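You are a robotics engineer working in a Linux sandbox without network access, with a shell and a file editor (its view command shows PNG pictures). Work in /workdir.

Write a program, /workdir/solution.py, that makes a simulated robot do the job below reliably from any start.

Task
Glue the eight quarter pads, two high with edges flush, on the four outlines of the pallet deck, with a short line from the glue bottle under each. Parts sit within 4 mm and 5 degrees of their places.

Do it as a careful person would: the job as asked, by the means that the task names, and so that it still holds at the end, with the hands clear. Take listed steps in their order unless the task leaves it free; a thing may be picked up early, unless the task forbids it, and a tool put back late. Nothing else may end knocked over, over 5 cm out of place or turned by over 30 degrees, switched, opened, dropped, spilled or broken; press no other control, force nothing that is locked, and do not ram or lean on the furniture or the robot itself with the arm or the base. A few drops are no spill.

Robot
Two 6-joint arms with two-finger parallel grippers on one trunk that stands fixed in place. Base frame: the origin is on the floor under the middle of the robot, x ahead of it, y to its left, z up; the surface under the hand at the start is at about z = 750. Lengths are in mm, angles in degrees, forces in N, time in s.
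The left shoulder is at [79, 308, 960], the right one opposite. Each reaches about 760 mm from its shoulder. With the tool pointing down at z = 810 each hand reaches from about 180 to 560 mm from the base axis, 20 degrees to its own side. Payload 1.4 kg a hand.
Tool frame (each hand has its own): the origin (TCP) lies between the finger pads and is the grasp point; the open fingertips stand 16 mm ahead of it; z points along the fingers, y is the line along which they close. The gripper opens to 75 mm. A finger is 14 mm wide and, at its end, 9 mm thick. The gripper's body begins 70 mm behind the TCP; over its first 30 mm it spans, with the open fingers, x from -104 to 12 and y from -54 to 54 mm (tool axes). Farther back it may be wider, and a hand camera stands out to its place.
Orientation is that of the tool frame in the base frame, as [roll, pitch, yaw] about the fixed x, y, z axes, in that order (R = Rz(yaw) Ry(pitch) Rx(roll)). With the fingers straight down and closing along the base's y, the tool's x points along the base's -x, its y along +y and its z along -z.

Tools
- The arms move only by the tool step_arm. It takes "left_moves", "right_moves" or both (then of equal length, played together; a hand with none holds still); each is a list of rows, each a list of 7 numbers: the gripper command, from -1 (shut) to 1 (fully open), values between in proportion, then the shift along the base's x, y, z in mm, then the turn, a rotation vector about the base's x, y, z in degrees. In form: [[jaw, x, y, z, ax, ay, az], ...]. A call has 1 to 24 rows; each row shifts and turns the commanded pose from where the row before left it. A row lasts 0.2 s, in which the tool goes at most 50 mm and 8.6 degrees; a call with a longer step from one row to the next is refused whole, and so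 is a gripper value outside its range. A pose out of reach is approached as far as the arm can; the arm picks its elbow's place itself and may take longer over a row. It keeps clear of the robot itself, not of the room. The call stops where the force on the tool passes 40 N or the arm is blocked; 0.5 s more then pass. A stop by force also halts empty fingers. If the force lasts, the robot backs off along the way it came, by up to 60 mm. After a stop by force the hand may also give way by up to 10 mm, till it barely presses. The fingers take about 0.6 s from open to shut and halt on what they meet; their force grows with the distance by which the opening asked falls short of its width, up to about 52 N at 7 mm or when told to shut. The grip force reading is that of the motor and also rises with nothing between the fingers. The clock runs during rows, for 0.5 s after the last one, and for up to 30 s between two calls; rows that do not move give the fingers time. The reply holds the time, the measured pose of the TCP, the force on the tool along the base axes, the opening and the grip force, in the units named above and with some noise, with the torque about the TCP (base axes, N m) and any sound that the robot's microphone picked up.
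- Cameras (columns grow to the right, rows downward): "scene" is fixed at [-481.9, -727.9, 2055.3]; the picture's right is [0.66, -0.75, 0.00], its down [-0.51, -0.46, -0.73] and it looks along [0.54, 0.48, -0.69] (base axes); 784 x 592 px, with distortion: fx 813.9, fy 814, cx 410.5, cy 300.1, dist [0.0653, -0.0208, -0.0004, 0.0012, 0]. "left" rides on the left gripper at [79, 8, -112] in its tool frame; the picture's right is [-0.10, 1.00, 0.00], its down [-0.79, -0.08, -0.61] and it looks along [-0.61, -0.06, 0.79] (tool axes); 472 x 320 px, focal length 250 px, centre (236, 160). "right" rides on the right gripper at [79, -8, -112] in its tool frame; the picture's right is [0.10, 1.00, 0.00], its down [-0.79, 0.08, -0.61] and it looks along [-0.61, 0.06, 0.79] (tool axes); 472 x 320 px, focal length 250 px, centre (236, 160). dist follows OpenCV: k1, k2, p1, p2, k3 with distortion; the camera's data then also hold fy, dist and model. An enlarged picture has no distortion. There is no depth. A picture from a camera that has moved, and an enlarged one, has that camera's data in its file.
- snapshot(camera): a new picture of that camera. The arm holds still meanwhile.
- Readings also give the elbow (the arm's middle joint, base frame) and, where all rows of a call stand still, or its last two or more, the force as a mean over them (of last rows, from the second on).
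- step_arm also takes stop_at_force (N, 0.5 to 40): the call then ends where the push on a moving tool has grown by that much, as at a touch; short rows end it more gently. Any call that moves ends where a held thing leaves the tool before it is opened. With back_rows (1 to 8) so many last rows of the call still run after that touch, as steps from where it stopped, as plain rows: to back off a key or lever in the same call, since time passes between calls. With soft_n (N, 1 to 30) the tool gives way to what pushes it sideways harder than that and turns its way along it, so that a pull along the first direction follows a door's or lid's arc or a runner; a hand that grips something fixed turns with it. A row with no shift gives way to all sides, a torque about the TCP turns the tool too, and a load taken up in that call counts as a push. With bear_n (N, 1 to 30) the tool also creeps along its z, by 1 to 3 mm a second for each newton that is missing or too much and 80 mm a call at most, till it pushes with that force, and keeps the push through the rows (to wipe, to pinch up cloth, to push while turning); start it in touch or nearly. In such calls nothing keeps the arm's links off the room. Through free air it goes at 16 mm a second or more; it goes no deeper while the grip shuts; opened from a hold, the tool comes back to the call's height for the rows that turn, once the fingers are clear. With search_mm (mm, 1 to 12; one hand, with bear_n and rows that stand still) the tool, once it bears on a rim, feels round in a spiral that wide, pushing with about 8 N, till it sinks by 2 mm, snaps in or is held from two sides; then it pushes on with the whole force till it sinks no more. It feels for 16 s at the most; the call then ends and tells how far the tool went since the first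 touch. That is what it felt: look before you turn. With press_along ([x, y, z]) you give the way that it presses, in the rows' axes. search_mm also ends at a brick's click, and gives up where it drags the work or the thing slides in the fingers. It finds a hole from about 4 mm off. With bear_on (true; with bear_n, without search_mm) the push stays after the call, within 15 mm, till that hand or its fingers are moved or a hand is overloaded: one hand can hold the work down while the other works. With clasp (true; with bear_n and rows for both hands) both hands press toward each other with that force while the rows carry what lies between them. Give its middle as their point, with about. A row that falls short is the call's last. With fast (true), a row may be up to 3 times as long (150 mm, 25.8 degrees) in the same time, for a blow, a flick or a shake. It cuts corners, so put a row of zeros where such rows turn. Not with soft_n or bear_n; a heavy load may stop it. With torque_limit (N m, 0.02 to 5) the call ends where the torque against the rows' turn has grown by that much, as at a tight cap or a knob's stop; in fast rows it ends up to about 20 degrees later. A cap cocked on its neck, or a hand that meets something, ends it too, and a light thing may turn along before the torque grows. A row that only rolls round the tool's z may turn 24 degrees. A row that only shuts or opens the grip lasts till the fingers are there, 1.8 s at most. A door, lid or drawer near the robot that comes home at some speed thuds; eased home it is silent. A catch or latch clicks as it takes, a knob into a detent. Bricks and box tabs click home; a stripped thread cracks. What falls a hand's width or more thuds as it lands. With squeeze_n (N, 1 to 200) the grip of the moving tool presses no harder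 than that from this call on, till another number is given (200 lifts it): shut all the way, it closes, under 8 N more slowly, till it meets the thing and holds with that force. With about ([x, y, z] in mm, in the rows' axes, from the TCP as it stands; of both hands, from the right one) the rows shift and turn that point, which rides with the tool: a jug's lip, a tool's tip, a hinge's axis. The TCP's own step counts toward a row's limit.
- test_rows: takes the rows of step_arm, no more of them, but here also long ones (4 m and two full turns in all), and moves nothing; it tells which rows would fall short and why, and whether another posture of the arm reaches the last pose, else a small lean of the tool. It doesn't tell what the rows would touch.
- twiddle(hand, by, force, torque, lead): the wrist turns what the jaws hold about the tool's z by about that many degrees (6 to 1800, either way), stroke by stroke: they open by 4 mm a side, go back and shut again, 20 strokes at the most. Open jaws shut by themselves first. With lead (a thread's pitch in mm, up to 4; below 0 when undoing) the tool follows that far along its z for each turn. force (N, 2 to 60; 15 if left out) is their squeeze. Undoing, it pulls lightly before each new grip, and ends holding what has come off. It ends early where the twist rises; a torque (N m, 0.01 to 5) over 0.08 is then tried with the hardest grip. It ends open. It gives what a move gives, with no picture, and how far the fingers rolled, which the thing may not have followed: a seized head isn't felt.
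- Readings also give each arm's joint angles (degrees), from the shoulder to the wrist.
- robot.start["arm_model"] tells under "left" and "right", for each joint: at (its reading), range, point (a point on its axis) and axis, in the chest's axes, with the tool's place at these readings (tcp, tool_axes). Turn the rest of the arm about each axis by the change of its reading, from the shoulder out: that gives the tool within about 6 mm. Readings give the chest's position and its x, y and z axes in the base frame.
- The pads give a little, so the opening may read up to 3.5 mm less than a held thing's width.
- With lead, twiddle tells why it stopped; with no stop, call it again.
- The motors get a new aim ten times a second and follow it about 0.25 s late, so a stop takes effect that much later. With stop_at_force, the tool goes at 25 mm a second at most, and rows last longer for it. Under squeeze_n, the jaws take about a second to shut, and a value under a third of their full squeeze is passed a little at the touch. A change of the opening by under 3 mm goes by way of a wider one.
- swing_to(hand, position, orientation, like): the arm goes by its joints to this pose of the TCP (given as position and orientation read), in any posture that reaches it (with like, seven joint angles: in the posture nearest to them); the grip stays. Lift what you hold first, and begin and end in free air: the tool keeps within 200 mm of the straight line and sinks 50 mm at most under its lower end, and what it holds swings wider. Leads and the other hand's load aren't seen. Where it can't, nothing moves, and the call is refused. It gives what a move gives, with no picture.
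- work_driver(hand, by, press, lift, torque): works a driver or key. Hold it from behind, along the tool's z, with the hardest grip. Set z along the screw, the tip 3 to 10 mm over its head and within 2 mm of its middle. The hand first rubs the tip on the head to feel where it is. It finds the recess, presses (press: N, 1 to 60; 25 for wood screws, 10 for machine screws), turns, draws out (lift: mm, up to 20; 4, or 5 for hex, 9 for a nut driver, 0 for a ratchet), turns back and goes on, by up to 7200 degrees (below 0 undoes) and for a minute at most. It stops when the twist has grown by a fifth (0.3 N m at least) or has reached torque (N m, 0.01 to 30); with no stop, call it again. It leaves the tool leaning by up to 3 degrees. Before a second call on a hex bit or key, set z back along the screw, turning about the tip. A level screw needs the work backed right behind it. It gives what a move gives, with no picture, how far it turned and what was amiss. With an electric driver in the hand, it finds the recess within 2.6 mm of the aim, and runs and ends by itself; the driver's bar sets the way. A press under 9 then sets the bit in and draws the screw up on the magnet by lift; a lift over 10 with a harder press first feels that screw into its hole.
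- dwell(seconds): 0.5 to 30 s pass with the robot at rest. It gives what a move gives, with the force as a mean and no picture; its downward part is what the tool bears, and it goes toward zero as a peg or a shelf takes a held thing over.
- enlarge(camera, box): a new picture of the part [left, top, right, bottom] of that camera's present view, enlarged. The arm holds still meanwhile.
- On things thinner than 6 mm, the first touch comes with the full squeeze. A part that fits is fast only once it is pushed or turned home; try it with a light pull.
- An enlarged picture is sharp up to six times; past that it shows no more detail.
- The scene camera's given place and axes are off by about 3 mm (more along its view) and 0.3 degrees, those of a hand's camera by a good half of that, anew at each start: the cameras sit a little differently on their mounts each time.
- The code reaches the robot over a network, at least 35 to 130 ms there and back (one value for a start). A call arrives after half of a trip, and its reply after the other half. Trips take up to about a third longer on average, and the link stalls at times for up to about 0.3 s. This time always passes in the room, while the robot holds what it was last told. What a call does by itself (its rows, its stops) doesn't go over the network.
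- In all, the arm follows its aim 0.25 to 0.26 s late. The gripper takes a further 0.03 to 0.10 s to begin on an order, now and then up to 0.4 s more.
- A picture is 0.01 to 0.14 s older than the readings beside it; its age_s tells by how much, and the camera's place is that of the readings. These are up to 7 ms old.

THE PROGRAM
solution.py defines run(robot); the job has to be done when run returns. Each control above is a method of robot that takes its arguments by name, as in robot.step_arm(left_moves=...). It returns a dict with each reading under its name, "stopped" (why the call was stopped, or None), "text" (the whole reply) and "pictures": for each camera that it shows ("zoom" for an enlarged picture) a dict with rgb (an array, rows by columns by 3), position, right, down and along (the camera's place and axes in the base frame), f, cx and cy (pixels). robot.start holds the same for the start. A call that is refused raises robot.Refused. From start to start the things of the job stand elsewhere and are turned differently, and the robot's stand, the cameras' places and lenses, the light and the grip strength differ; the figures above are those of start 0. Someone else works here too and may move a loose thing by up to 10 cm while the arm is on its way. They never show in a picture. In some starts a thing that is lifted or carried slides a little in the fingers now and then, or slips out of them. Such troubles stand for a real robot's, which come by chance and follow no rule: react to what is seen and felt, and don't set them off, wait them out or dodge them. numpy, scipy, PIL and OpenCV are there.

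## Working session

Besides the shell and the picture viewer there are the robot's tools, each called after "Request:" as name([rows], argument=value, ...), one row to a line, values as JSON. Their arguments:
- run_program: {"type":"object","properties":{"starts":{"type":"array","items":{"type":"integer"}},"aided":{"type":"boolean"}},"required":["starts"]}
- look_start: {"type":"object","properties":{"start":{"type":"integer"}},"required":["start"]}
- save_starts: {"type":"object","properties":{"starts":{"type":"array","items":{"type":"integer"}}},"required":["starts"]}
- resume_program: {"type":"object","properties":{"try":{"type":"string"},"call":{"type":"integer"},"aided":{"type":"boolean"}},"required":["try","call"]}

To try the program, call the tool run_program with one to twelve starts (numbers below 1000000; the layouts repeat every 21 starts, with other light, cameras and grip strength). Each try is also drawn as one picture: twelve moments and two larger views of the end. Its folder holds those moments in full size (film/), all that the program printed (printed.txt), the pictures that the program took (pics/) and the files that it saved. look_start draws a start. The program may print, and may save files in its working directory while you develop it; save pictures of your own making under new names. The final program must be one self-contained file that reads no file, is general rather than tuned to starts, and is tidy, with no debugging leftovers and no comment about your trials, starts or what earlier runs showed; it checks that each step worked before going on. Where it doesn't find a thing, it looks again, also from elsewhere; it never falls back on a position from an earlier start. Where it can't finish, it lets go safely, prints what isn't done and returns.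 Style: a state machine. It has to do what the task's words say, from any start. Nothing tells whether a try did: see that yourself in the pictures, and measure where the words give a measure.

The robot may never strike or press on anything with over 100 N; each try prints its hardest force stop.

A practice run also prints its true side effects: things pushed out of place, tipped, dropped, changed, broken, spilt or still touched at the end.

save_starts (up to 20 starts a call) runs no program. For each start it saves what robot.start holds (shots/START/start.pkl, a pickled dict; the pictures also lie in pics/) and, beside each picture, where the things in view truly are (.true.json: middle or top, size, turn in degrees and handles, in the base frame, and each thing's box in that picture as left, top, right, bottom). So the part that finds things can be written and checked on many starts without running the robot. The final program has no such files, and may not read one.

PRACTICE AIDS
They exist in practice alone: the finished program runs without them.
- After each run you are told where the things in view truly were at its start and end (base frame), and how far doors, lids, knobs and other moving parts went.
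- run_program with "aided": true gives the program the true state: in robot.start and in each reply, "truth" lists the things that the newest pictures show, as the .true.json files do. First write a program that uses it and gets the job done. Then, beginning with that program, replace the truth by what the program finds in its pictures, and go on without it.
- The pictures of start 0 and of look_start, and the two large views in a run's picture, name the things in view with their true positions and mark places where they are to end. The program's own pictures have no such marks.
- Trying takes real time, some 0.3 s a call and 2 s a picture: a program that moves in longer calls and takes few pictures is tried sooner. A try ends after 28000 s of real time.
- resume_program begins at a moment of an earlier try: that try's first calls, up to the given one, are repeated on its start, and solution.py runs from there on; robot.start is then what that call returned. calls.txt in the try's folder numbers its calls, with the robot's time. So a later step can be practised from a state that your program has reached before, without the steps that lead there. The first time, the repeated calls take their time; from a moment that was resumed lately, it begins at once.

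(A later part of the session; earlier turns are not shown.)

```bash
cd /workdir; cat src/50_job*
```

```text
# --------------------------------------------------------------------------------------- the job

WET = 210.0          # seconds for which a line of glue is trusted to be wet
SETTING = 6.0        # seconds for which a laid pad is held still
GLUE_PRESS, GLUE_SPEED = 5.5, 2.8
LOW_HOVER, LAST_HOVER = 9.0, 3.5
LOOKOUTS = ((-290, -30), (-290, 190), (-70, 210), (290, 200), (290, -30))    # in the deck's frame
MOST_STEPS, MOST_TROUBLES, MOST_SURVEYS = 220, 25, 3


class Job:
    """The state machine. Each state is a method that returns the next state, or None at the end."""

    def __init__(self, robot):
        self.arms = [Arm(robot, "left"), Arm(robot, "right")]
        self.arm = self.arms[0]      # the one at work
        self.bench = None
        self.calibrated = False
        self.sightings = []
        self.postures = {}           # while calibrating: the joint angles each arm has looked from
        self.task = None             # the Move, Pull or Gluing under way
        self.holding = None          # "pad" or "bottle"
        self.in_hand = None          # the held thing's pose in the tool frame
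        self.picked_at = None        # the tool's pose above the place where the held pad lay
        self.lookouts_used = []
        self.surveys = 0
        self.state = self.find_deck

    def run(self):
        troubles = 0
        for _ in range(MOST_STEPS):
            try:
                self.state = self.state()
            except Trouble as trouble:
                print(f"{self.state.__name__}: {trouble}")
                troubles += 1
                self.state = self.recover if troubles < MOST_TROUBLES else None
            if self.state is None:
                break
        self.withdraw()

    # -- helpers

    @property
    def now(self):
        return max(arm.reply["time_s"] for arm in self.arms)

    def airways(self):
        return self.bench.airways(self.holding != "bottle")

    def park(self, arm):
        if norm(arm.pose[:3, 3] - arm.rest[:3, 3]) > 40:
            arm.travel(arm.rest, self.airways())

    def use(self, arm):
        """Put an arm to work, with the other one out of its way."""
        for other in self.arms:
            if other is not arm:
                self.park(other)
        self.arm = arm
        return arm

    def look_at(self, target, arms=None, spans=(270, 330, 400, 480), afresh=False):
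        """A picture of a place by the handiest arm; `afresh`, from where none was taken yet."""
        choices = []
        for arm in arms or self.bench.arms:
            poses, joints, cost = self.bench.viewpoints(arm, target, spans)
            cost = cost + 0.06 * norm(joints - arm.q, axis=1) + 8 * (arm is not self.arm)
            for used in self.lookouts_used if afresh else ():
                cost += 40 * np.exp(-norm(step_between(poses, used[None]) * [1, 1, 1, 2, 2, 2], axis=1) / 90)
            choices += [(c, arm, pose) for c, pose in zip(cost, poses)]
        if not choices:
            raise Trouble("no place to look from")
        _, arm, pose = min(choices, key=lambda choice: choice[0])
        self.lookouts_used.append(pose)
        self.use(arm).travel(pose, self.airways())
        return arm.look()

    def add_sighting(self, view, guesses):
        """Calibrate with one more picture of the bare deck; returns whether the picture shows it."""
        for guess in guesses:
            fit = fit_deck(view, guess)
            if fit:
                deck = self.bench.deck if self.sightings else levelled(fit.pose, DECK_TOP)
                seen = inv(view.camera) @ fit.pose
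                self.sightings.append(Sighting(self.arm, view.reading, self.arm.rising, seen, inv(fit.information)))
                self.bench.deck = calibrate(self.arms, self.sightings, deck)
                return True
        return False

    def take_hold(self, thing, pose, slack=2.5):
        """Shut the fingers on a pad or the bottle, which is at that pose."""
        arm = self.arm
        width, squeeze = (2 * PAD[Y], 30.0) if thing == "pad" else (2 * BOTTLE_RADIUS, 200.0)
        arm.grip(0.0, squeeze)
        if not width - 5 < arm.opening < width + slack:
            raise Trouble(f"the fingers shut to {arm.opening:.0f} mm, not on the {thing}")
        self.holding = thing
        self.set_in_hand(inv(arm.pose) @ pose)

    def set_in_hand(self, pose):
        self.in_hand = pose
        self.arm.load = held(PAD_BALLS, pose, 0.2, (0, 0, 0)) if self.holding == "pad" else held(BOTTLE_BALLS, pose, 1.7, (0, 0, 80))

    def look_at_hold(self):
        view = self.arm.look()
        if self.arm.opening < 35:
            raise Trouble(f"the {self.holding} has left the fingers")
        return view

    def gauge_bottle(self):
        """Measure how the bottle sits in the fingers; returns whether that is still a good hold."""
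        view = self.look_at_hold()
        fit = fit_held_bottle(view, view.tool @ self.in_hand)
        if not fit:
            raise Trouble("can't make out the bottle in the fingers")
        self.set_in_hand(inv(view.tool) @ fit.pose)
        slid = step_between(self.task.grip, inv(self.in_hand))
        return norm(slid[:3]) < 11 and norm(slid[3:]) < 8

    def held_shape(self, view):
        return shape_of(Solid(view.tool @ self.in_hand, PAD + 1))

    def tool_for(self, pose):
        """The tool's pose that puts the held thing at that pose."""
        return pose @ inv(self.in_hand)

    def let_go(self, opening):
        self.holding = self.in_hand = self.arm.load = None
        self.arm.grip(opening)
        if self.arm.opening < opening - 6:
            raise Trouble("the fingers don't open")

    def is_wet(self, spot):
        return self.now - spot.glued_at < WET

    # -- states: getting to know the bench

    def find_deck(self):
        """Look round, and take a second look at whatever might be the deck."""
        self.sightings, self.postures = [], {}
        for bearing in (15.0, 50.0, -20.0, -55.0):
            guesses = [turn(Z, bearing) @ flat(440.0, 0.0, DECK_TOP, -90.0)]
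            for _ in range(2):
                if guesses:
                    self.bench = Bench(guesses[0], self.arms)
                    view = self.look_at(guesses[0], spans=(360, 400, 450), afresh=True)
                    guesses = deck_candidates(view)
                    if self.add_sighting(view, guesses):
                        self.bench = Bench(self.bench.deck, [arm for arm in self.arms if apart(arm.motors.stand, self.bench.deck) < 670])
                        return self.calibrate
        print("The pallet deck is nowhere to be seen.")
        return None

    def calibrate(self):
        bench = self.bench
        for arm in sorted(bench.arms, key=lambda arm: arm is not self.arm):
            poses, joints, _ = bench.viewpoints(arm, bench.deck, (310, 350, 400))
            tried = self.postures.setdefault(arm, [arm.q])
            while len(poses) and sum(s.arm is arm for s in self.sightings) < 7 and len(tried) < 12:
                best = np.min([norm((joints - q) * [1, 1, 1, 1, 1, 0.5], axis=1) for q in tried], 0).argmax()
                tried.append(joints[best])
                self.use(arm).travel(poses[best], self.airways())
                view = arm.look()
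                self.add_sighting(view, [bench.deck, *deck_candidates(view)[:1]])
        arms = [arm for arm in bench.arms if sum(s.arm is arm for s in self.sightings) >= 3]
        if not arms:
            self.sightings = []
            raise Trouble("the deck was seen too seldom")
        self.bench, self.calibrated = Bench(bench.deck, arms), True
        return self.survey

    def survey(self):
        bench = self.bench
        self.surveys += 1
        targets = [bench.frame @ shift(x, y, 2 * PAD[Z]) for x, y in LOOKOUTS]
        if bench.bottle is None:
            targets.insert(0, bench.frame @ shift(0.0, 130.0, 100.0))
        while targets and not self.all_found():
            view = self.look_at(targets.pop(0), spans=(330, 400, 480), afresh=self.surveys > 1)
            if bench.bottle is None:
                fit = find_bottle(view, bench.deck)
                bench.bottle = fit and shift(*fit.pose[:2, 3], HOLDER_FLOOR)
            bench.note(view)
            targets.sort(key=lambda target: apart(target, self.arm.pose))
        for pad in [pad for pad in bench.loose if pad not in bench.sure_pads()]:
            bench.note(self.look_at(raised(pad.pose, PAD[Z]), afresh=True))
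        bench.loose = bench.sure_pads()
        return self.plan

    def all_found(self):
        return self.bench.bottle is not None and len(self.bench.sure_pads()) >= len(self.bench.openings())

    # -- states: choosing what to do

    def plan(self):
        bench = self.bench
        if not bench.openings():
            return None
        if not self.all_found() and self.surveys < MOST_SURVEYS:
            return self.survey
        self.task = bench.next_task(sorted(filter(self.is_wet, bench.spots), key=lambda spot: spot.glued_at))
        return {Move: self.pick, Pull: self.pull, Gluing: self.take_bottle}.get(type(self.task))

    # -- states: the pads

    def pull(self):
        bench, pad = self.bench, self.task.pad
        planned = pad.pose
        bench.note(self.look_at(raised(pad.pose, PAD[Z]), [self.task.arm]))
        if pad not in bench.loose or apart(pad.pose, planned) > 12:
            return self.plan
        arm, before = self.use(self.task.arm), nearer_end(pad.pose, planned)
        start = before @ inv(planned) @ self.task.start
        pad.tried += (start,)
        arm.jaw = 0.0
        arm.travel(raised(start, 30.0), self.airways())
        arm.settle(raised(start, 30.0), 2.0)
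        fit = fit_pad(arm.look(), before, (8, 8, 4, 0.3, 0.3, 5), (20, 12, 8, 5, 3, 2.5))
        if fit and apart(fit.pose, before) < 20:
            start = shift(*(fit.pose @ inv(before) @ start - start)[:3, 3]) @ start
            arm.line(raised(start, 26.0), speed=8.0)
            arm.settle(raised(start, 26.0), 2.0)
        end = self.task.end @ inv(self.task.start) @ start
        press = dict(push=(0, 0, -self.task.force), at=(0, 0, FINGERTIP))
        arm.line(start, speed=8.0, **press)
        arm.line(end, speed=6.0, **press)
        arm.line(raised(arm.pose, 40.0))
        arm.jaw = OPEN
        pad.pose, pad.seen_from = shift(*self.task.way * self.task.length) @ before, np.inf
        bench.note(self.look_at(raised(pad.pose, PAD[Z]), [arm]))
        if apart(pad.pose, before) > 4:
            pad.tried = ()
        return self.plan

    def pick(self):
        bench, move = self.bench, self.task
        arm, pad, start = self.use(move.arm), move.pad, move.start
        arm.jaw = (LAYING if move.spot else FETCHING).opening
        arm.travel(raised(start @ move.grip, PICK_HOVER), self.airways())
        view = arm.look()
        fit = fit_pad(view, start, reaches=(20, 12, 8, 5, 3, 2.5))
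        bench.note(view)
        if not fit:
            pad.hits, pad.seen_from, pad.tried = 0, np.inf, (*pad.tried, start @ move.grip)
            return self.plan
        if apart(fit.pose, start) > 15:
            return self.plan
        if pad not in bench.loose:
            bench.loose.append(pad)
        pad.pose = start = levelled(fit.pose, fit.pose[Z, 3])
        goal = start @ move.grip
        pad.tried += (goal,)
        if not np.isfinite(arm.effort(goal[None], arm.jaw - 4, bench.solids(but=pad))[0]):
            return self.plan
        arm.line(raised(goal, 32.0))
        arm.settle(raised(goal, 32.0), 2.0)
        if pad_has_slid(arm.look(), start, 7.0):
            arm.line(raised(goal, PICK_HOVER))
            return self.plan
        arm.line(goal, speed=10.0)
        if arm.pose[Z, 3] > goal[Z, 3] + 8:
            raise Trouble("the fingers don't get down beside the pad")
        arm.settle(goal, 3.0)
        self.take_hold("pad", start, 2.5 if move.spot else 15.0)
        bench.loose.remove(pad)
        self.picked_at, self.surveys = raised(goal, PICK_HOVER), 0
        arm.line(self.picked_at)
        return self.gauge_pad if move.spot else self.set_down

    def gauge_pad(self):
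        """Measure how the pad sits in the fingers; its edges show best over the bare bench."""
        if apart(self.arm.pose, self.picked_at) > 20:
            self.arm.travel(self.picked_at, self.airways())
        view = self.look_at_hold()
        fit = fit_held_pad(view, view.tool @ self.in_hand)
        if not fit:
            raise Trouble("can't make out the pad in the fingers")
        self.set_in_hand(inv(view.tool) @ fit.pose)
        return self.lay

    def set_down(self):
        arm, bench, goal = self.arm, self.bench, self.task.goal
        arm.travel(raised(self.tool_for(goal), PICK_HOVER), self.airways())
        view = self.look_at_hold()
        bench.note(view, [self.held_shape(view)])
        if distance(apply(goal, rim(PAD, 20.0)[0]), bench.solids()).min() < 6:
            raise Trouble("the place for the pad is taken")
        arm.line(raised(self.tool_for(goal), LOW_HOVER))
        arm.line(raised(self.tool_for(goal), -1.0), speed=5.0, push=(0, 0, -1))
        pad = Loose(levelled(arm.pose @ self.in_hand, goal[Z, 3]), 400.0, 2)
        self.let_go(OPEN)
        bench.loose.append(pad)
        arm.line(raised(arm.pose, PICK_HOVER))
        bench.note(arm.look())
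        return self.plan

    def lay(self):
        arm, bench, spot, goal = self.arm, self.bench, self.task.spot, self.task.goal
        level = np.array([1, 1, 0, 0, 0, 1])
        if spot.pads:
            goal = goal @ twist(0.5 * level * untwist(inv(goal) @ nearer_end(spot.pads[-1], goal)))
        deck, bias = bench.deck, np.zeros(6)

        def measure_error(tolerance):
            """How far the pad is from its place; None if it has slid in the fingers."""
            nonlocal deck
            for _ in range(2):
                view = self.look_at_hold()
                if pad_has_slid(view, view.tool @ self.in_hand, tolerance):
                    arm.line(raised(self.tool_for(deck @ goal), LAY_HOVER))
                    return None
                seen = bench.sight(view, spot, deck, [self.held_shape(view)])
                if seen is not None:
                    deck = seen
                    return untwist(inv(deck @ goal) @ view.tool @ self.in_hand)
                arm.wait(0.5)
            raise Trouble("the deck isn't where it was")

        def aim():
            return self.tool_for(deck @ goal @ twist(bias))

        def misfit():
            """How far the pad is from its outline, or from the pad under it if that is more."""
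            pad = goal @ twist(error)
            return max(apart(pad, place) for place in [spot.place, *spot.pads])

        arm.travel(raised(aim(), LAY_HOVER), self.airways())
        if measure_error(2.0) is None:
            return self.gauge_pad
        arm.line(arm.above(aim(), LOW_HOVER), speed=12.0)
        if measure_error(2.0) is None:
            return self.gauge_pad
        arm.line_up(aim(), LOW_HOVER, 1.2)
        for attempt in range(4):
            arm.line_up(aim(), LAST_HOVER, 0.8)
            if measure_error(4.0) is None:
                return self.gauge_pad
            arm.line_up(aim(), LAST_HOVER, 0.5)
            arm.touch_down(aim())
            error = measure_error(6.0)
            if error is None:
                return self.gauge_pad
            if misfit() < 2.4 + 0.3 * attempt and abs(error[5]) < 2.5 and error[Z] < 2.5:
                break
            bias -= 0.3 * error * level
        else:
            raise Trouble("the pad doesn't come down on its place")
        arm.wait(2.0)
        arm.press(2.0)
        arm.wait(SETTING)
        spot.pads.append(goal @ twist(error * level))
        spot.glued_at, spot.strokes, spot.white = -np.inf, 0, 0
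        self.let_go(LAYING.opening)
        arm.line(raised(arm.pose, PICK_HOVER))
        bench.sight(arm.look(), spot, deck)
        return self.plan

    # -- states: the glue

    def take_bottle(self):
        bench, plan = self.bench, self.task
        arm, standoff = self.use(plan.arm), plan.grip @ shift(z=-BOTTLE_STANDOFF)
        arm.jaw = OPEN
        arm.travel(plan.take @ standoff, self.airways())
        fit = fit_bottle(arm.look(), plan.take, reaches=(20, 12, 8, 5, 3, 2.5), share=0.6)
        if not fit:
            bench.bottle = None
            raise Trouble("the bottle isn't where it was")
        take = flat(*fit.pose[:2, 3], HOLDER_FLOOR, heading(plan.take[:3, X]))
        bench.bottle = take
        arm.line(take @ standoff, take @ plan.grip, speed=14.0)
        arm.settle(take @ plan.grip, 2.0)
        self.take_hold("bottle", take)
        arm.line(raised(arm.pose, BOTTLE_HOVER), speed=10.0)
        return self.draw_lines if self.gauge_bottle() else self.return_bottle

    def draw_lines(self):
        arm, plan = self.arm, self.task

        def tool(tip, height):
            pose = raised(tip, height) @ plan.grip
            return shift(*(raised(tip, height) - pose @ self.in_hand)[:3, 3]) @ pose

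        for spot, start, end in plan.strokes:
            arm.travel(tool(start, GLUE_HOVER), self.airways())
            if not self.gauge_bottle():
                break
            arm.line(tool(start, 5.0), speed=10.0)
            arm.settle(tool(start, 5.0), 1.5)
            press = dict(push=(0, 0, -GLUE_PRESS), at=self.in_hand[:3, 3])
            spot.strokes += 1
            spot.drawn_at = self.now
            arm.line(tool(start, -2.0), tool(end, -2.0), speed=GLUE_SPEED, **press)
            arm.line(tool(end, GLUE_HOVER), speed=10.0)
        return self.return_bottle

    def return_bottle(self):
        arm, home = self.arm, self.bench.bottle
        arm.travel(raised(self.tool_for(home), BOTTLE_HOVER), self.airways())
        self.gauge_bottle()
        arm.settle(raised(self.tool_for(home), BOTTLE_HOVER), 2.5)
        arm.line(raised(self.tool_for(home), 40.0), speed=10.0)
        arm.settle(raised(self.tool_for(home), 40.0), 2.0)
        arm.line(self.tool_for(home), speed=7.0, push=(0, 0, -1.5))
        if (arm.pose @ self.in_hand)[Z, 3] > HOLDER_FLOOR + 7:
            raise Trouble("the bottle doesn't go down into its holder")
        self.let_go(OPEN)
        arm.line(arm.pose @ shift(z=-BOTTLE_STANDOFF), speed=14.0)
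        if not fit_bottle(arm.look(), home, (6, 6, 3, 3, 3, 0), (12, 8, 5, 3, 2.5), 0.6):
            self.bench.bottle = None
            raise Trouble("the bottle doesn't stand in its holder")
        return self.inspect_glue

    def inspect_glue(self):
        bench = self.bench
        unchecked = [spot for spot in bench.spots if spot.drawn_at]
        for attempt in range(7):
            if unchecked:
                unchecked.append(unchecked.pop(0))
                view = self.look_at(bench.deck @ unchecked[0].surface(), afresh=attempt > 3)
                deck = bench.sight(view, unchecked[0], bench.deck)
                for spot in list(unchecked) if deck is not None else ():
                    mask = bench.clear_above(view, len(spot.pads))
                    if view.shows(apply(deck @ spot.surface(), rim((38, 18), 8.0)[0]), mask).all():
                        white = glue_on(view, deck @ spot.surface())
                        if (white - spot.white > 1).sum() >= 30:
                            spot.glued_at = spot.drawn_at
                        spot.white, spot.drawn_at = white, None
                        unchecked.remove(spot)
        return self.plan

    # -- states: after trouble, and at the end

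    def recover(self):
        arm = self.arm
        arm.wait(0.5)
        if self.holding and arm.opening < 35:
            self.holding = self.in_hand = arm.load = None
        if not self.holding:
            arm.grip(max(arm.jaw, LAYING.opening))
        if arm.pose[Z, 3] < 950:
            arm.line(raised(arm.pose, float(np.clip(900 - arm.pose[Z, 3], 10, 60))), speed=10.0)
        if not self.calibrated:
            return self.calibrate if self.sightings else self.find_deck
        if self.holding == "bottle":
            return self.return_bottle
        if self.holding == "pad":
            self.task = self.bench.putting_aside(arm, inv(self.in_hand))
            return self.set_down if self.task else None
        return self.plan

    def withdraw(self):
        try:
            for arm in sorted(self.arms, key=lambda arm: arm is not self.arm):
                self.park(arm)
            self.arm.wait(15)
        except Trouble as trouble:
            print(f"withdraw: {trouble}")
        left = len(self.bench.openings())
        print(f"Not done: {left} of the eight pads aren't glued on." if left else "All eight pads are glued on.")


def run(robot):
    Job(robot).run()
```

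```bash
cd /workdir; cat src/20_vision*
```

```text
# ---------------------------------------------------------------------------------------- vision

# Points on the edges of a model, with the way along each edge, the way out, and what it looks like.
Edges = namedtuple("Edges", "points along outward respond")
Fit = namedtuple("Fit", "pose shown found information")


def camera_pose(picture):
    pose = shift(*picture["position"])
    pose[:3, :3] = np.array([picture["right"], picture["down"], picture["along"]]).T
    return pose


def shape_of(solid):
    """Points all over the box round a solid."""
    return apply(solid.pose, combinations(*[np.linspace(-1, 1, 7)] * 3).T * (solid.half + [solid.radius, solid.radius, 0]))


class View:
    """A picture, the pose of its camera, and the part of it that the robot's own hand leaves free."""

    def __init__(self, picture, camera, body, fingers):
        self.rgb = np.asarray(picture["rgb"], np.float32)
        self.camera, self.eye = camera, camera[:3, 3]
        self.focal = np.array([picture["f"], picture.get("fy", picture["f"])])
        self.centre = np.array([picture["cx"], picture["cy"]]) - 0.5
        self.dist = picture.get("dist", np.zeros(5))
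        self.frame = np.zeros(self.rgb.shape[:2], np.uint8)
        self.frame[3:-3, 3:-3] = 1
        self.beyond_body = self.without(body, self.frame)
        self.free = self.without(fingers, self.beyond_body)

    def pixels(self, points):
        local = (points - self.eye) @ self.camera[:3, :3]
        ray = np.clip(local[..., :2] / np.maximum(local[..., 2:], 1.0), -3, 3)
        u, v = ray[..., 0], ray[..., 1]
        k1, k2, p1, p2, k3 = self.dist
        r = np.minimum(u * u + v * v, 0.6)
        gain = 1 + r * (k1 + r * (k2 + r * k3))
        bent = np.stack([u * gain + 2 * p1 * u * v + p2 * (r + 2 * u * u),
                         v * gain + 2 * p2 * u * v + p1 * (r + 2 * v * v)], -1)
        return bent * self.focal + self.centre

    def without(self, shapes, mask=None):
        """The free part of the picture, less these convex shapes (each a set of points)."""
        mask = (self.free if mask is None else mask).copy()
        for shape in shapes:
            ahead = shape[(shape - self.eye) @ self.camera[:3, 2] > 0]
            if len(ahead):
                outline = cv2.convexHull(np.round(self.pixels(ahead)).astype(np.int32))
                cv2.fillConvexPoly(mask, outline, 0)
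                cv2.polylines(mask, [outline], True, 0, 5)
        return mask

    def sample(self, image, pixels):
        grid = pixels.reshape(-1, pixels.shape[-2], 2).astype(np.float32)
        return cv2.remap(image, grid, None, cv2.INTER_LINEAR).reshape(pixels.shape[:-1] + image.shape[2:])

    def shows(self, points, mask=None):
        return self.sample(self.free if mask is None else mask, self.pixels(points)) > 0

    def cardboard(self):
        """From -1 to 1 for each pixel: how much it looks like a lit cardboard top."""
        rgb = cv2.GaussianBlur(self.rgb, (0, 0), 0.8)
        amount = orange(rgb)
        tinted = amount > 0.35 * rgb[..., 0] + 5
        bright = np.percentile(amount[tinted], 92) if tinted.any() else 255.0
        return (np.clip((amount / bright - 0.35) * 5, 0, 1) * tinted * 2 - 1).astype(np.float32)


def orange(rgb):
    return rgb[..., 0] - rgb[..., 2]


# Each of the next five rates every place along colour profiles that cross an edge outwards
# (two samples a pixel); zero means "not here".

def printed_line(profiles):
    level = np.log(profiles[..., 0] + 5)
    dip = np.minimum(level[:, :-12], level[:, 12:]) - level[:, 6:-6]
    tinted = orange(profiles) > 0.3 * profiles[..., 0] + 5
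    return dip * (dip > 0.03) * tinted[:, :-12] * tinted[:, 12:]


def cardboard_edge(profiles):
    amount = orange(profiles)
    inside = amount[:, 3:-9]
    drop = inside - amount[:, 9:-3]
    sharp = (drop > 0.13 * inside + 3) & (amount[:, :-12] > 0.55 * amount.max(1, keepdims=True))
    sharp &= amount[:, :-12] > 0.3 * profiles[:, :-12, 0] + 5
    passed = np.cumsum((np.cumsum(sharp, 1) > 0) & ~sharp, 1) > 0
    return drop * (sharp & ~passed)


def cardboard_end(profiles):
    amount = orange(profiles)
    drop = amount[:, 4:-8] - amount[:, 8:-4]
    return drop * (drop > 0.12 * amount[:, 4:-8] + 2.5)


def faint_edge(profiles):
    level = np.log(profiles + 8)
    step = norm(level[:, 8:-4] - level[:, 4:-8], axis=-1)
    return np.sqrt(step) * (step > 0.05)


def label_edge(profiles):
    level = profiles.mean(-1)
    rise = level[:, 9:-3] - level[:, 3:-9]
    return rise * (rise > 0.2 * level[:, 3:-9] + 4) / (level[:, :-12] + 30)


def measure(view, pose, edges, reach):
    """For the edges found within `reach` pixels: how far off they lie, and how a twist moves them."""
    at = view.pixels(apply(pose, edges.points))
    along = view.pixels(apply(pose, edges.points + 0.1 * edges.along)) - at
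    along /= norm(along, axis=1, keepdims=True) + 1e-9
    across = along[:, ::-1] * [1, -1]
    out = view.pixels(apply(pose, edges.points + 0.1 * edges.outward)) - at
    across *= np.sign((across * out).sum(1, keepdims=True))
    steps = np.arange(-reach - 3, reach + 3.1, 0.5)
    grid = at[:, None] + steps[:, None] * across[:, None]
    profiles = sum(view.sample(view.rgb, grid + k * along[:, None]) for k in (-1.5, 0, 1.5)) / 3
    response = edges.respond(cv2.GaussianBlur(profiles, (7, 1), 1.2))
    steps = steps[6:-6]
    peak = (response * np.exp(-0.5 * (steps / reach) ** 2)).argmax(1)
    near = response * (np.abs(np.arange(len(steps)) - peak[:, None]) <= 4)
    weight = np.maximum(near - 0.5 * near.max(1, keepdims=True), 0)
    found = (weight.sum(1) > 0) & (peak > 0) & (peak < len(steps) - 1)
    offset = (weight * steps).sum(1) / (weight.sum(1) + 1e-9)
    moved = view.pixels(apply(pose @ twist(np.eye(6) * 0.01), edges.points))
    slope = ((moved - at) * across).sum(-1).T / 0.01
    return offset[found], slope[found]


def track(view, pose, model, spread, reaches=(8, 5, 3, 2.5)):
    """Fit a model to the picture. `model(pose)` lists its edges in view; `spread` is the doubt
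    about the given pose, for the shift along and the turn about its own axes."""
    prior = np.diag(1 / (np.asarray(spread, float) + 1e-4) ** 2)
    state = np.zeros(6)
    for reach in reaches:
        now = pose @ twist(state)
        groups = [edges for edges in model(now) if len(edges.points)]
        if not groups:
            return Fit(pose, 0, 0, prior)
        offset, slope = (np.concatenate(part) for part in zip(*[measure(view, now, e, reach) for e in groups]))
        step, scale = np.zeros(6), float(reach)
        for _ in range(6):
            weight = 1 / (1 + ((offset - slope @ step) / scale) ** 2) ** 2
            information = slope.T @ (slope * weight[:, None]) + prior
            step = np.linalg.solve(information, slope.T @ (offset * weight) - prior @ state)
            scale = max(0.7 * scale, reach / 3)
        state += step
    found = int((np.abs(offset - slope @ step) < 1.0).sum())
    return Fit(pose @ twist(state), sum(len(edges.points) for edges in groups), found, information)


def flat_edges(view, pose, points, normals, respond, mask):
    keep = view.shows(apply(pose, points), mask)
    return Edges(points[keep], np.cross([0, 0, 1.0], normals[keep]), normals[keep], respond)


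def outline_edges(view, frame, place, mask=None):
    """The printed outline round `place`, which is given in `frame`."""
    points, normals = rim(OUTLINE, 4.0, 3.0)
    return flat_edges(view, frame, apply(place, points), normals @ place[:3, :3].T, printed_line, mask)


def top_edges(view, frame, pad=np.eye(4), mask=None):
    """The edges of the top of a pad, whose pose is given in `frame`."""
    points, normals = rim(PAD, 4.0, 3.0)
    return flat_edges(view, frame, apply(pad @ shift(z=PAD[Z]), points), normals @ pad[:3, :3].T, cardboard_edge, mask)


def by_contrast(view, frame, edges):
    """Split the edges of a top into strong ones, over a side face in view, and those that may be faint."""
    points, along, outward, _ = edges
    towards = apply(inv(frame), [view.eye]) - points
    strong = (towards * outward).sum(1) > 0.12 * norm(towards, axis=1)
    return [Edges(points[part], along[part], outward[part], respond)
            for part, respond in ((strong, cardboard_edge), (~strong, faint_edge))]


def rectangles(view, evidence, plane, area, half, cell, least):
    """Rectangles in an area of a level plane that the evidence (an image, -1 to 1) fills, best first."""
    xs, ys = (np.arange(low - 60, high + 60, cell) for low, high in area)
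    points = apply(plane, np.stack(np.broadcast_arrays(xs, ys[:, None], 0.0), -1))
    steep = view.eye[Z] - plane[Z, 3] > 0.25 * norm(points - view.eye, axis=-1)
    plan = (view.sample(evidence, view.pixels(points)) * steep).astype(np.float32)
    size = int(norm(half[:2]) / cell) + 5
    u, v = np.meshgrid(*[np.arange(-size, size + 1) * cell] * 2)
    angles = np.arange(0, 180, 10.0)
    scores = []
    for angle in np.radians(angles):
        beyond = np.maximum(np.abs(u * np.cos(angle) + v * np.sin(angle)) - half[X],
                            np.abs(v * np.cos(angle) - u * np.sin(angle)) - half[Y])
        inside, round_it = beyond < 0, (beyond > 0.5 * cell) & (beyond < 3 * cell)
        pattern = inside / inside.sum() - 0.6 * round_it / round_it.sum()
        scores.append(cv2.filter2D(plan, -1, pattern.astype(np.float32), borderType=cv2.BORDER_CONSTANT))
    best, which = np.max(scores, 0), np.argmax(scores, 0)
    found = []
    while best.max() > least and len(found) < 14:
        row, col = np.unravel_index(best.argmax(), best.shape)
        found.append(plane @ flat(xs[col], ys[row], 0.0, angles[which[row, col]]))
        best[np.hypot(xs - xs[col], ys[:, None] - ys[row]) < 1.7 * half[Y]] = -1
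    return found


def fit_deck(view, guess):
    """The bare deck near a rough guess, by its four outlines; None if they aren't there."""
    def model(pose):
        return [outline_edges(view, pose, shift(x, y)) for x, y in OUTLINES]

    starts = [guess @ shift(x, y) for x, y in ((0, 0), (12, 0), (-12, 0), (0, 12), (0, -12))]
    fits = [track(view, start, model, (30, 30, 20, 4, 4, 6), (12, 12, 8, 5, 3, 2.5)) for start in starts]
    fit = max(fits, key=lambda fit: fit.found)
    return fit if fit.found > max(110, 0.5 * fit.shown) else None


def deck_candidates(view):
    """Large cardboard rectangles within the robot's reach, with their y axes away from it."""
    found = rectangles(view, view.cardboard() * view.free, shift(z=DECK_TOP), ((0, 750), (-750, 750)), DECK + 8, 7.0, 0.3)
    found = [pose for pose in found if norm(pose[:2, 3]) < 720][:3]
    return [pose if pose[:2, 1] @ pose[:2, 3] > 0 else pose @ turn(Z, 180.0) for pose in found]


def fit_pad(view, guess, spread=(15, 15, 2, 0.3, 0.3, 15), reaches=(8, 5, 3, 2.5), mask=None):
    """A loose pad near a guess; None unless most of its top's edges are found."""
    fit = track(view, guess, lambda pose: [top_edges(view, pose, mask=mask)], spread, reaches)
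    if fit.found < max(42, 0.7 * fit.shown):
        return None
    points, normals = rim(PAD, 10.0, 6.0)
    towards = apply(inv(fit.pose), [view.eye]) - points
    facing = (towards * normals).sum(1) > 0.2 * norm(towards, axis=1)
    top = view.sample(view.rgb, view.pixels(apply(fit.pose, points - 8 * normals + [0, 0, PAD[Z]])))[:, 0]
    sides = view.sample(view.rgb, view.pixels(apply(fit.pose, points)))[facing, 0]
    return fit if len(sides) == 0 or np.median(sides) < 0.75 * np.median(top) else None


def search(view, guess, edges, spread, rate):
    """Find a model far from a guess, by trying many poses and closing in on the best of them.
    `rate(inside, outside)` tells how much two colours look like the two sides of its edges."""
    random, spread = np.random.default_rng(0), np.asarray(spread, float)
    image = cv2.GaussianBlur(view.rgb, (0, 0), 0.7)
    best = np.zeros((1, 6))
    for scatter, gap in ((1.0, 6.0), (0.35, 4.5), (0.2, 3.0), (0.12, 2.0), (0.07, 1.5), (0.04, 1.5)):
        states = best[random.integers(len(best), size=1500)] + scatter * spread * random.normal(size=(1500, 6))
        states[:len(best)] = best
        poses = guess @ twist(states)
        at = view.pixels(apply(poses, edges.points))
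        along = view.pixels(apply(poses, edges.points + edges.along)) - at
        across = along[..., ::-1] * [gap, -gap] / (norm(along, axis=-1, keepdims=True) + 1e-9)
        across *= np.sign(((view.pixels(apply(guess, edges.points + edges.outward)) - view.pixels(apply(guess, edges.points)))
                           * across[0]).sum(-1, keepdims=True))
        scores = rate(view.sample(image, at - across), view.sample(image, at + across)).mean(1)
        order = np.argsort(0.004 * ((states / (spread + 1e-6)) ** 2).sum(1) - scores)[:40]
        best = states[order]
    return guess @ twist(best[0]), scores[order[0]]


def cardboard_rim(inside, outside):
    tinted = np.clip((orange(inside) / (inside[..., 0] + 8) - 0.25) / 0.15, 0, 1)
    return tinted * np.tanh(norm(np.log((outside + 8) / (inside + 8)), axis=-1) / 0.5)


def held_edges(view, pose):
    """The edges of a held pad: those of its top and, where its near end shows, of both liners there."""
    points, along, outward, _ = top_edges(view, pose, mask=view.beyond_body)
    if apply(inv(pose), [view.eye])[0, X] < -PAD[X]:
        points[outward[:, X] < 0, Z] -= LINER
    if apply(inv(pose), [view.eye])[0, X] < -PAD[X] - 10:
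        low = np.linspace(-PAD, PAD * [-1, 1, -1], 22)[1:-1]
        low = low[view.shows(apply(pose, low), view.frame)]
        points, along, outward = map(np.vstack, ((points, low), (along, 0 * low + [0, 1, 0]), (outward, 0 * low + [0, 0, -1])))
    return Edges(points, along, outward, cardboard_end)


def fit_held_pad(view, guess):
    """The pad between the fingers, where it should be or else slid some way."""
    pose, score = search(view, guess, held_edges(view, guess), (3.0, 1.0, 6.0, 0.4, 6.0, 0.5), cardboard_rim)
    fit = track(view, pose, lambda pose: [held_edges(view, pose)], (1.5, 0.5, 1.5, 0.3, 1.0, 0.3), (3, 2.5, 2))
    return fit if score > 0.4 and fit.found >= 0.4 * fit.shown else None


def pad_has_slid(view, pose, tolerance):
    """Whether the near end of a pad's top is farther than so many pixels from where it was."""
    points, along, outward, respond = held_edges(view, pose)
    near = outward[:, X] < 0
    if near.sum() < 6 or apply(inv(pose), [view.eye])[0, X] > -PAD[X] - 10:
        return False
    offsets, _ = measure(view, pose, Edges(points[near], along[near], outward[near], respond), tolerance + 2)
    return (np.abs(offsets) < tolerance).sum() < 0.5 * near.sum()


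def glue_on(view, surface):
    """For each millimetre along a pad's place, how many across it are white."""
    x, y = np.meshgrid(np.arange(-45.0, 46), np.arange(-22.0, 23))
    colour = view.sample(view.rgb, view.pixels(apply(surface, np.stack([x, y, 0 * x + 1], -1))))
    blue = colour[..., 2] / (colour[..., 0] + 1)
    return ((blue > np.median(blue) + 0.2) & (colour[..., 2] > 1.25 * np.median(colour[..., 2]))).sum(0)


def bottle_edges(view, pose, pivot=0.0):
    """The two ends of the bottle's black band and the bottle's sides, in a frame `pivot` above its tip."""
    eye = apply(inv(pose), [view.eye])[0]
    edge_on = np.degrees(np.arccos(BOTTLE_RADIUS / max(norm(eye[:2]), BOTTLE_RADIUS)))
    ends = combinations(np.linspace(-0.75, 0.75, 13) * edge_on, LABEL)
    sides = combinations((-edge_on, edge_on), np.r_[56:76:3, 82:126:5])
    groups = []
    for (angle, z), respond in ((ends, label_edge), (sides, faint_edge)):
        frames = flat(0.0, 0.0, z - pivot, heading(eye) + angle) @ shift(BOTTLE_RADIUS)
        frames = frames[view.shows(apply(pose, frames[:, :3, 3]))]
        radial, around, up, points = np.moveaxis(frames[:, :3], -1, 0)
        away = up * np.sign(points[:, Z:] + pivot - np.mean(LABEL))
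        groups.append(Edges(points, around, away, respond) if respond is label_edge else Edges(points, up, radial, respond))
    return groups


def shade(view, bottles, heights):
    """For each of these poses of the bottle, how light its near side is at those heights."""
    facing = bottles @ turn(Z, heading(apply(inv(bottles), [view.eye])[:, 0]))
    z, angle = combinations(heights, np.radians([-50, -17, 17, 50]))
    points = apply(facing, np.c_[BOTTLE_RADIUS * np.cos(angle), BOTTLE_RADIUS * np.sin(angle), z])
    return np.percentile(view.sample(view.rgb, view.pixels(points)).mean(-1), 40, axis=1)


def fit_bottle(view, guess, spread=(15, 15, 1.5, 0.3, 0.3, 0), reaches=(8, 5, 3, 2.5), share=0.7):
    fit = track(view, guess, lambda pose: bottle_edges(view, pose), spread, reaches)
    return fit if fit.found >= max(20, share * fit.shown) else None


def fit_held_bottle(view, guess):
    """The bottle between the fingers, where it should be or else slid and turned some way."""
    pivot = LABEL[1] - 20
    hinge = inv(guess)[:3, :3] @ view.tool[:3, Y]
    fits = []
    for pitch in (0, -10, 10):
        poses = guess @ shift(z=pivot) @ twist([0, 0, 0, *pitch * hinge]) @ shift(z=np.arange(-44.0, 12) - pivot)
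        body = np.min([shade(view, poses, [LABEL[0] - below]) for below in (2, 6, 10)], 0)
        start = poses[np.argmax(body / (shade(view, poses, [LABEL[0] + 2, LABEL[0] + 5]) + 15))]
        fits.append(track(view, start @ shift(z=pivot), lambda pose: bottle_edges(view, pose, pivot),
                          (4, 2, 4, 1.5, 5, 0), (12, 8, 5, 3, 2.5)))
        if fits[0].found >= max(30, 0.85 * fits[0].shown):
            break
    fit = max(fits, key=lambda fit: fit.found - 0.5 * fit.shown)
    return fit._replace(pose=fit.pose @ shift(z=-pivot)) if fit.found >= max(20, 0.55 * fit.shown) else None


def find_bottle(view, deck):
    """The bottle, upright in its holder, anywhere on the bench; None if the picture doesn't show it."""
    x, y = combinations(*[np.arange(*span, 4.0) for span in BENCH])
    tips = apply(deck, np.c_[x, y, 0 * x + HOLDER_FLOOR - DECK_TOP])
    caps = (tips + [0, 0, BOTTLE_LENGTH]).reshape(len(np.unique(x)), -1, 3)
    colour = view.sample(view.rgb, view.pixels(caps)).reshape(-1, 3)
    tips = tips[view.shows(caps).ravel() & (colour.min(1) > 0.7 * colour.max(1)) & (colour.min(1) > 110)]
    if not len(tips):
        return None
    poses = shift(*tips.T)
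    band = np.maximum(shade(view, poses, [LABEL[0] + 5, LABEL[0] + 9]), shade(view, poses, [LABEL[1] - 5, LABEL[1] - 9]))
    score = np.minimum(shade(view, poses, [LABEL[0] - 6]), shade(view, poses, [LABEL[1] + 6])) / (band + 15)
    for _ in range(3):
        best = poses[score.argmax()]
        fit = fit_bottle(view, best) if score.max() > 1.3 else None
        if fit and fit.shown > 45:
            return fit
        score[apart(poses, best) < 25] = 0
    return None


def find_pads(view, deck, hidden=()):
    """The pads that lie flat on the bench, as far as the picture shows them beside the hidden shapes."""
    mask = view.without(hidden)
    evidence = view.cardboard() * view.without([shape_of(Solid(deck, DECK + [10, 12, -7]))], mask)
    found = []
    for top in rectangles(view, evidence, levelled(deck, TABLE + 2 * PAD[Z]), BENCH, PAD, 4.0, 0.65):
        fit = fit_pad(view, raised(top, -PAD[Z]), mask=mask)
        if fit and all(apart(fit.pose, other) > 45 for other in found):
            found.append(fit.pose)
    return found
```

```bash
cd /workdir; cat dev/build.sh dev/x_run.py dev/util.py dev/ed.py; ls runs | tail -20; ls runs/022_start25 | head -20
```

```text
#!/bin/bash
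# build.sh: job.py from the parts; build.sh X.py: solution.py = job + dev wrapper X; build.sh final: pure
cd /workdir; cat src/[0-9]*.py > dev/job.py
if [ "$1" = final ]; then cp dev/job.py solution.py
elif [ -n "$1" ]; then cat dev/job.py dev/logwrap.py dev/$1 > solution.py; fi
import sys as _sys, time as _time, io as _io
_STATES="find_deck calibrate survey plan pull pick gauge_pad set_down lay check_pad take_bottle draw_lines return_bottle inspect_glue recover search right_pad".split()
_TR=[];_ST={};_OFF=[0]
def _trace(cls,name,show):
    f=getattr(cls,name)
    def g(*a,**k):
        r=f(*a,**k);show(r,*a,**k);return r
    g.__name__=name;setattr(cls,name,g)
def _say(*a): _TR.append(f'{_J.now:6.1f} #{len(_RB.log)-1} '+' '.join(str(x) for x in a))
class _P(_pickle.Pickler):
    def persistent_id(s,o):
        if o is _RB: return 'robot'
        if isinstance(o,type) and globals().get(o.__name__) is o: return o.__name__
        if isinstance(o,dict) and 'pictures' in o and 'text' in o: return None
class _U(_pickle.Unpickler):
    def persistent_load(s,n): return _RB if n=='robot' else globals()[n]
def _dump(job):
    keep=[a.reply for a in job.arms]
    for a in job.arms: a.reply={k:v for k,v in a.reply.items() if k!='pictures'}
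    st=job.state;job.state=None;b=_io.BytesIO();_P(b).dump(job);job.state=st
    for a,r in zip(job.arms,keep): a.reply=r
    return b.getvalue()
def _gn(g):
    y,r,t=Rotation.from_matrix((g@inv(pointing(0)))[:3,:3]).as_euler('ZXY',degrees=True);return f't{-t:.0f} b{-g[0,3]:.0f} r{r:.0f} y{y:.0f}'
def _wrap(name):
    f=getattr(Job,name)
    def g(s):
        t=s.task
        _ST[len(_RB.log)-1]=(name,_dump(s))
        if name!='plan': _say('==',name,s.arm.hand if not t else t.arm.hand, *( [t.start[:2,3].round(),_gn(t.grip),'->',(s.bench.spots.index(t.spot) if t.spot else t.goal[:2,3].round()),round(t.cost)] if name=='pick' else [t.pad.pose[:2,3].round(),t.force,(t.end-t.start)[:3,3].round(),t.length,round(t.cost)] if name=='pull' else []))
        n=len(t.spot.pads) if name=='lay' else 0
        try: r=f(s)
        except Trouble as e: _say('!! trouble',e);raise
        if name=='survey': _say('pads',[(*p.pose[:2,3].round().astype(int).tolist(),p.hits) for p in s.bench.loose],'bottle',s.bench.bottle is not None and s.bench.bottle[:2,3])
        if name=='calibrate': _say('deck',untwist(s.bench.deck),len(s.sightings))
        if name=='pull': _say('pulled',untwist(t.pad.pose).round(),t.pad in s.bench.loose)
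        if name=='lay' and len(t.spot.pads)>n: _say('laid',s.bench.spots.index(t.spot),untwist(inv(t.spot.place)@nearer_end(t.spot.pads[-1],t.spot.place)))
        return r
    g.__name__=name;setattr(Job,name,g)
for _n in [n for n in _STATES if hasattr(Job,n)]: _wrap(_n)
_trace(Job,'set_in_hand',lambda r,s,p:_say('  hand',untwist(s.in_hand@s.task.grip) if s.task and hasattr(s.task,'grip') else '',round(s.arm.opening,1),_LF[0] and (_LF[0].found,_LF[0].shown)))
def _sight(r,b,view,spot,*a,**k):
    e=''
    if r is not None and _J.holding=='pad': e=untwist(inv(r@_J.task.goal)@view.tool@_J.in_hand)
    _say('  sight',None if r is None else untwist(inv(b.deck@spot.place)@r@spot.place).round(1),_LF[0].found,_LF[0].shown,'err',e)
_LF=[None]
_trace(Bench,'sight',_sight)
_tk=track
def track(*a,**k):
    _LF[0]=_tk(*a,**k);return _LF[0]
_fp=fit_pad
def fit_pad(v,g,*a,**k):
    r=_fp(v,g,*a,**k)
    if a and a[0][0]==8: _say('  close',r and untwist(r.pose)-untwist(g),_LF[0].found,_LF[0].shown)
    return r
_go=glue_on
def glue_on(*a):
    r=_go(*a);_say('  glue',(r>1).sum(),r.sum());return r
_hs=pad_has_slid
def pad_has_slid(*a):
    r=_hs(*a)
    if r: _say('  SLID',a[2])
    return r
_lk=Arm.look
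_VS={}
def _look(s):
    v=_lk(s);_VS[len(_RB.log)-1]=dict(hand=s.hand,camera=v.camera,tool=v.tool,in_hand=_J.in_hand,holding=_J.holding,opening=s.opening,deck=_J.bench and _J.bench.deck,pads=_J.bench and [list(x.pads) for x in _J.bench.spots],bottle=_J.bench and _J.bench.bottle);return v
Arm.look=_look
def run(robot):
    global _J,_RB
    _RB=Logged(robot)
    if '_RESUME' in globals():
        import base64,zlib
        n,name,blob=_RESUME;_RB.log+=[('skip',{},{})]*n
        _J=_U(_io.BytesIO(zlib.decompress(base64.b64decode(blob)))).load()
        _J.state=getattr(_J,name)
    else: _J=Job(_RB)
    try: (globals().get('main') or Job.run)(_J)
    finally:
        _RB.save();open('trace.txt','w').write('\n'.join(_TR)+'\n');_pickle.dump(_VS,open('views.pkl','wb'));_pickle.dump(_ST,open('states.pkl','wb'));print('cpu',round(_time.process_time()),'time',round(_J.now))
import pickle,time,sys,glob,numpy as np,cv2,layouts
sys.path.insert(0,'/workdir/tmp');from mont import mont
import job
from job import *
np.set_printoptions(precision=2,suppress=True,linewidth=170)
def log(run): return pickle.load(open(glob.glob(f'/workdir/runs/{run}*/log.pkl')[0],'rb'))
def snaps(L): return [(i,k['camera'],r['pictures'][k['camera']]) for i,(n,k,r) in enumerate(L) if n=='snapshot']
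def bgr(p,t=''):
    im=np.clip(p['rgb'] if isinstance(p,dict) else p.rgb,0,255).astype(np.uint8)[...,::-1].copy();cv2.putText(im,str(t),(3,12),0,.45,(0,255,255));return im
def show(ims,cols=3,sc=1):
    m=mont(ims,cols);cv2.imwrite('/workdir/tmp/m.png',cv2.resize(m,None,fx=sc,fy=sc,interpolation=cv2.INTER_AREA))
def dots(im,v,P,c=(0,255,0)):
    for u in v.pixels(P).reshape(-1,2): cv2.circle(im,(int(u[0]*16),int(u[1]*16)),8,c,-1,cv2.LINE_8,4)
class Fake:
    def __init__(s,L): s.start=L[0][2];s.L=L
    def snapshot(s,camera): return s.L[s.i][2]
def view_at(arm,L,i):
    arm.robot.i=i;arm.reply=[x[2] for x in L[:i] if 'time_s' in x[2]][-1];return arm.look()
def rpose(r,h):
    p=shift(*r[f'{h}_position']);p[:3,:3]=Rotation.from_euler('xyz',r[f'{h}_orientation'],degrees=True).as_matrix();return p
def joints(L,h):
    "per step_arm call of hand h: index, aims per row (joint), reading after"
    c=Chain(1 if h=='left' else -1);aim=rpose(L[0][2],h);out=[]
    for i,(n,k,r) in enumerate(L):
        if n=='step_arm' and f'{h}_moves' in k and 'text' in r:
            A=[]
            m=re.search(r'out of reach.*?row (\d+)',r['text'])
            for row in k[f'{h}_moves'][:int(m[1]) if m else 24]:
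                t=twist([0,0,0,*row[4:]])@aim;t[:3,3]=aim[:3,3]+row[1:4];aim=t;A.append(aim)
            out.append((i,c.inverse(np.array(A)),c.inverse(rpose(r,h)),r))
            if r['stopped']: aim=rpose(r,h)
    return out
def views(run): return pickle.load(open(glob.glob(f'/workdir/runs/{run}*/views.pkl')[0],'rb'))
def view_of(L,VS,i):
    d=VS[i];body=shape_of(block(np.eye(4),(-104,12),(-54,54),(-100,-70)))
    v=View(L[i][2]['pictures'][d['hand']],d['camera'],[apply(d['tool'],body),shape_of(SHELF)],[apply(d['tool'],finger(s,d['opening'])) for s in (-1,1)]);v.tool=d['tool'];v.d=d;return v
def plot(series,t='',w=600,h=120):
    im=np.full((h,w,3),255,np.uint8);lo=min(np.min(s) for s in series);hi=max(np.max(s) for s in series)+1e-6
    for s,c in zip(series,((200,0,0),(0,0,220),(0,150,0))):
        P=np.c_[np.linspace(4,w-4,len(s)),h-5-(np.array(s)-lo)/(hi-lo)*(h-10)].astype(np.int32);cv2.polylines(im,[P],False,c,1)
        for p in P: cv2.circle(im,tuple(map(int,p)),1,c,-1)
    cv2.putText(im,f'{t} {lo:.1f}..{hi:.1f}',(w//2-40,12),0,.42,(0,0,0));im[-1]=0;return im
def states(run): return pickle.load(open(glob.glob(f'/workdir/runs/{run}*/states.pkl')[0],'rb'))
def load_state(blob,robot=None):
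    import io
    class U(pickle.Unpickler):
        def persistent_load(s,n): return robot if n=='robot' else getattr(job,n)
    return U(io.BytesIO(blob)).load()
def gname(g):
    y,r,t=Rotation.from_matrix((g@inv(pointing(0)))[:3,:3]).as_euler('ZXY',degrees=True);return f'{-t:z.0f}/{-g[0,3]:z.0f}'+(f'r{r:.0f}' if abs(r)>1 else '')+(f'y{y:.0f}' if abs(y)>1 else '')
def sub(path,a,b):
    path='/workdir/'+path;s=open(path).read();assert a in s,(path,a);open(path,'w').write(s.replace(a,b,1))
def between(path,a,b,new):
    "replace from the start of a up to (not including) b"
    path='/workdir/'+path;s=open(path).read();i=s.index(a);j=s.index(b,i+1) if b else len(s);open(path,'w').write(s[:i]+new+s[j:])
B,V,A,P,J=['src/'+n for n in ('10_base.py','20_vision.py','30_arm.py','40_plan.py','50_job.py')]
018_start2
018_start5
018_start6
019_start1
020_start15
020_start6
021_start21
021_start24
021_start25
021_start27
021_start31
021_start33
021_start38
021_start39
022_start21
022_start24
022_start25
022_start27
022_start31
022_start38
calls.txt
film
film.png
log.pkl
pics
printed.txt
solution.py
states.pkl
trace.txt
views.pkl
```

```bash
cd /workdir; cat dev/t6.py dev/t7.py dev/t9.py dev/resume.py; sed -n 1,200p runs/022_start25/printed.txt | tail -60
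```

```text
# per lay: measured error vs truth (aided runs)
from util import *
import re
def truths(L,name):
    return [(i,[x for x in r['truth'] if name in x['name']]) for i,(n,k,r) in enumerate(L) if n in('snapshot',) and 'truth' in r]
for run in sys.argv[1:]:
    L=log(run);tr=open(glob.glob(f'/workdir/runs/{run}*/trace.txt')[0]).read().split('\n')
    dk=[(i,t[0]) for i,t in truths(L,'deck') if t];P=truths(L,'quarter')
    D0=flat(*dk[0][1]['centre'][:2],773,dk[0][1]['yaw'])
    print(run,'deck',sorted({(*t['centre'][:2],t['yaw']) for i,t in dk}))
    for n,l in enumerate(tr):
        if '== pick' in l: pk=l.split('== pick')[1];tries=0
        if ' sight ' in l and '[' in l.split('err')[1]: tries+=1;er=l.split('err')[1];sg=l.split('sight')[1].split('err')[0]
        if ' laid ' in l:
            i=int(l.split('#')[1].split()[0]);k=int(l.split('laid')[1].split()[0]);m=np.array(l.split('[')[1].strip('] ').split(),float)
            d=[t for j,t in dk if j<=i][-1];D=flat(*d['centre'][:2],773,d['yaw']);S=D@shift(*OUTLINES[k])
            c=[x for j,t in P if i-1<=j<=i+60 for x in t if norm(np.array(x['centre'][:2])-S[:2,3])<15 and abs(x['centre'][2]-773-m[2])<6]
            if not c: print('  ?',l);continue
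            x=c[0];e=untwist(inv(S)@nearer_end(flat(*x['centre'],x['yaw']),S))
            print(f'  #{i} spot{k} L{int(m[2]>30)} meas {m[[0,1,5]].round(1)} true {e[[0,1,5]].round(1)} z{x["centre"][2]:.0f} t{x["tilt"]:.0f} diff {(e-m)[[0,1]].round(1)} n{tries}',re.sub(r'\[.*?\]','',pk).split('->')[0], 'fit',*sg.split()[-2:])
from util import *
run=sys.argv[1];a,b=map(int,sys.argv[2:4]);L=log(run);VS=views(run)
tr=open(glob.glob(f'/workdir/runs/{run}*/trace.txt')[0]).read().split('\n')
ims=[]
for i in range(a,b+1):
    n,k,r=L[i]
    if n=='snapshot':
        d=VS[i];P=[x for x in r['truth'] if 'quarter' in x['name']]
        if d['in_hand'] is not None: last=d['tool']@d['in_hand']
        elif 'last' not in dir(): last=d['tool']
        x=min(P,key=lambda x:norm(np.array(x['centre'])-last[:3,3])) if P else None
        print(i,'true',x and (x['centre'],x['yaw'],x['tilt']),'est',untwist(last).round(1)[:3],round(d['opening'],1))
        v=view_of(L,VS,i);im=bgr(v,i)
        if d['in_hand'] is not None and d['holding']=='pad': dots(im,v,apply(last@shift(z=15),rim(PAD,6)[0]))
        ims.append(im)
    for l in tr:
        if f'#{i} ' in l: print('   ',l[:170])
show(ims[-9:],3)
from util import *
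for run in sys.argv[1:]:
    S=states(run);n=max(S);j=load_state(S[n][1]);b=j.bench
    print(run,n,S[n][0],[len(s.pads) for s in b.spots],[(untwist(p.pose).round(),p.hits,p.seen_from,len(p.tried)) for p in b.loose],'card',b.card_end,untwist(b.deck).round())
    for s,l in b.openings(): print('lay',b.spots.index(s),l,b.lay_costs(s,l).min((1,2)))
    for p in b.loose:
        for b.daring in (CAREFUL,np.inf):
            print('pick L',b.pick_costs(p,2,LAYING).min((1,2)),'F',b.pick_costs(p,0,FETCHING,FETCHING.costs).min((1,2)))
            s,l=b.openings()[0];f=b.fetch(p,s,l);print('fetch',f and (f.cost,f.arm.hand,gname(f.grip),f.goal[:2,3]))
            f=b.pull(p);print('pull',f and (f.cost,f.arm.hand,f.way,f.length))
    for a in b.arms: print(a.hand,a.errors[:6],a.errors[24:])
"resume.py RUN CALL [extra.py]: solution.py = job + wrapper, going on from the state saved at that call"
import sys,glob,pickle,base64,zlib,os
run,n=sys.argv[1],int(sys.argv[2])
d=glob.glob(f'/workdir/runs/{run}*/states.pkl')[0];name,blob=pickle.load(open(d,'rb'))[n]
os.system('/workdir/dev/build.sh x_run.py')
with open('/workdir/solution.py','a') as f:
    f.write(f'\n_RESUME=({n},{(os.environ.get("STATE") or name)!r},{base64.b64encode(zlib.compress(blob))!r})\n')
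    for e in sys.argv[3:]: f.write(open(e).read())
print(os.path.basename(os.path.dirname(d)),n,name)
lay: a pose is out of the left arm's reach
take_bottle: a pose is out of the left arm's reach
take_bottle: a pose is out of the left arm's reach
take_bottle: a pose is out of the left arm's reach
return_bottle: the bottle doesn't go down into its holder
return_bottle: the bottle doesn't go down into its holder
return_bottle: the bottle doesn't go down into its holder
return_bottle: the bottle doesn't go down into its holder
return_bottle: the bottle doesn't go down into its holder
return_bottle: the bottle doesn't go down into its holder
return_bottle: the bottle doesn't go down into its holder
return_bottle: the bottle doesn't go down into its holder
return_bottle: the bottle doesn't go down into its holder
return_bottle: the bottle doesn't go down into its holder
return_bottle: the bottle doesn't go down into its holder
return_bottle: the bottle doesn't go down into its holder
return_bottle: the bottle doesn't go down into its holder
return_bottle: the bottle doesn't go down into its holder
return_bottle: the bottle doesn't go down into its holder
return_bottle: the bottle doesn't go down into its holder
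return_bottle: the bottle doesn't go down into its holder
return_bottle: the bottle doesn't go down into its holder
return_bottle: the bottle doesn't go down into its holder
return_bottle: the bottle doesn't go down into its holder
return_bottle: the bottle doesn't go down into its holder
Not done: 2 of the eight pads aren't glued on.
cpu 32 time 1215
```

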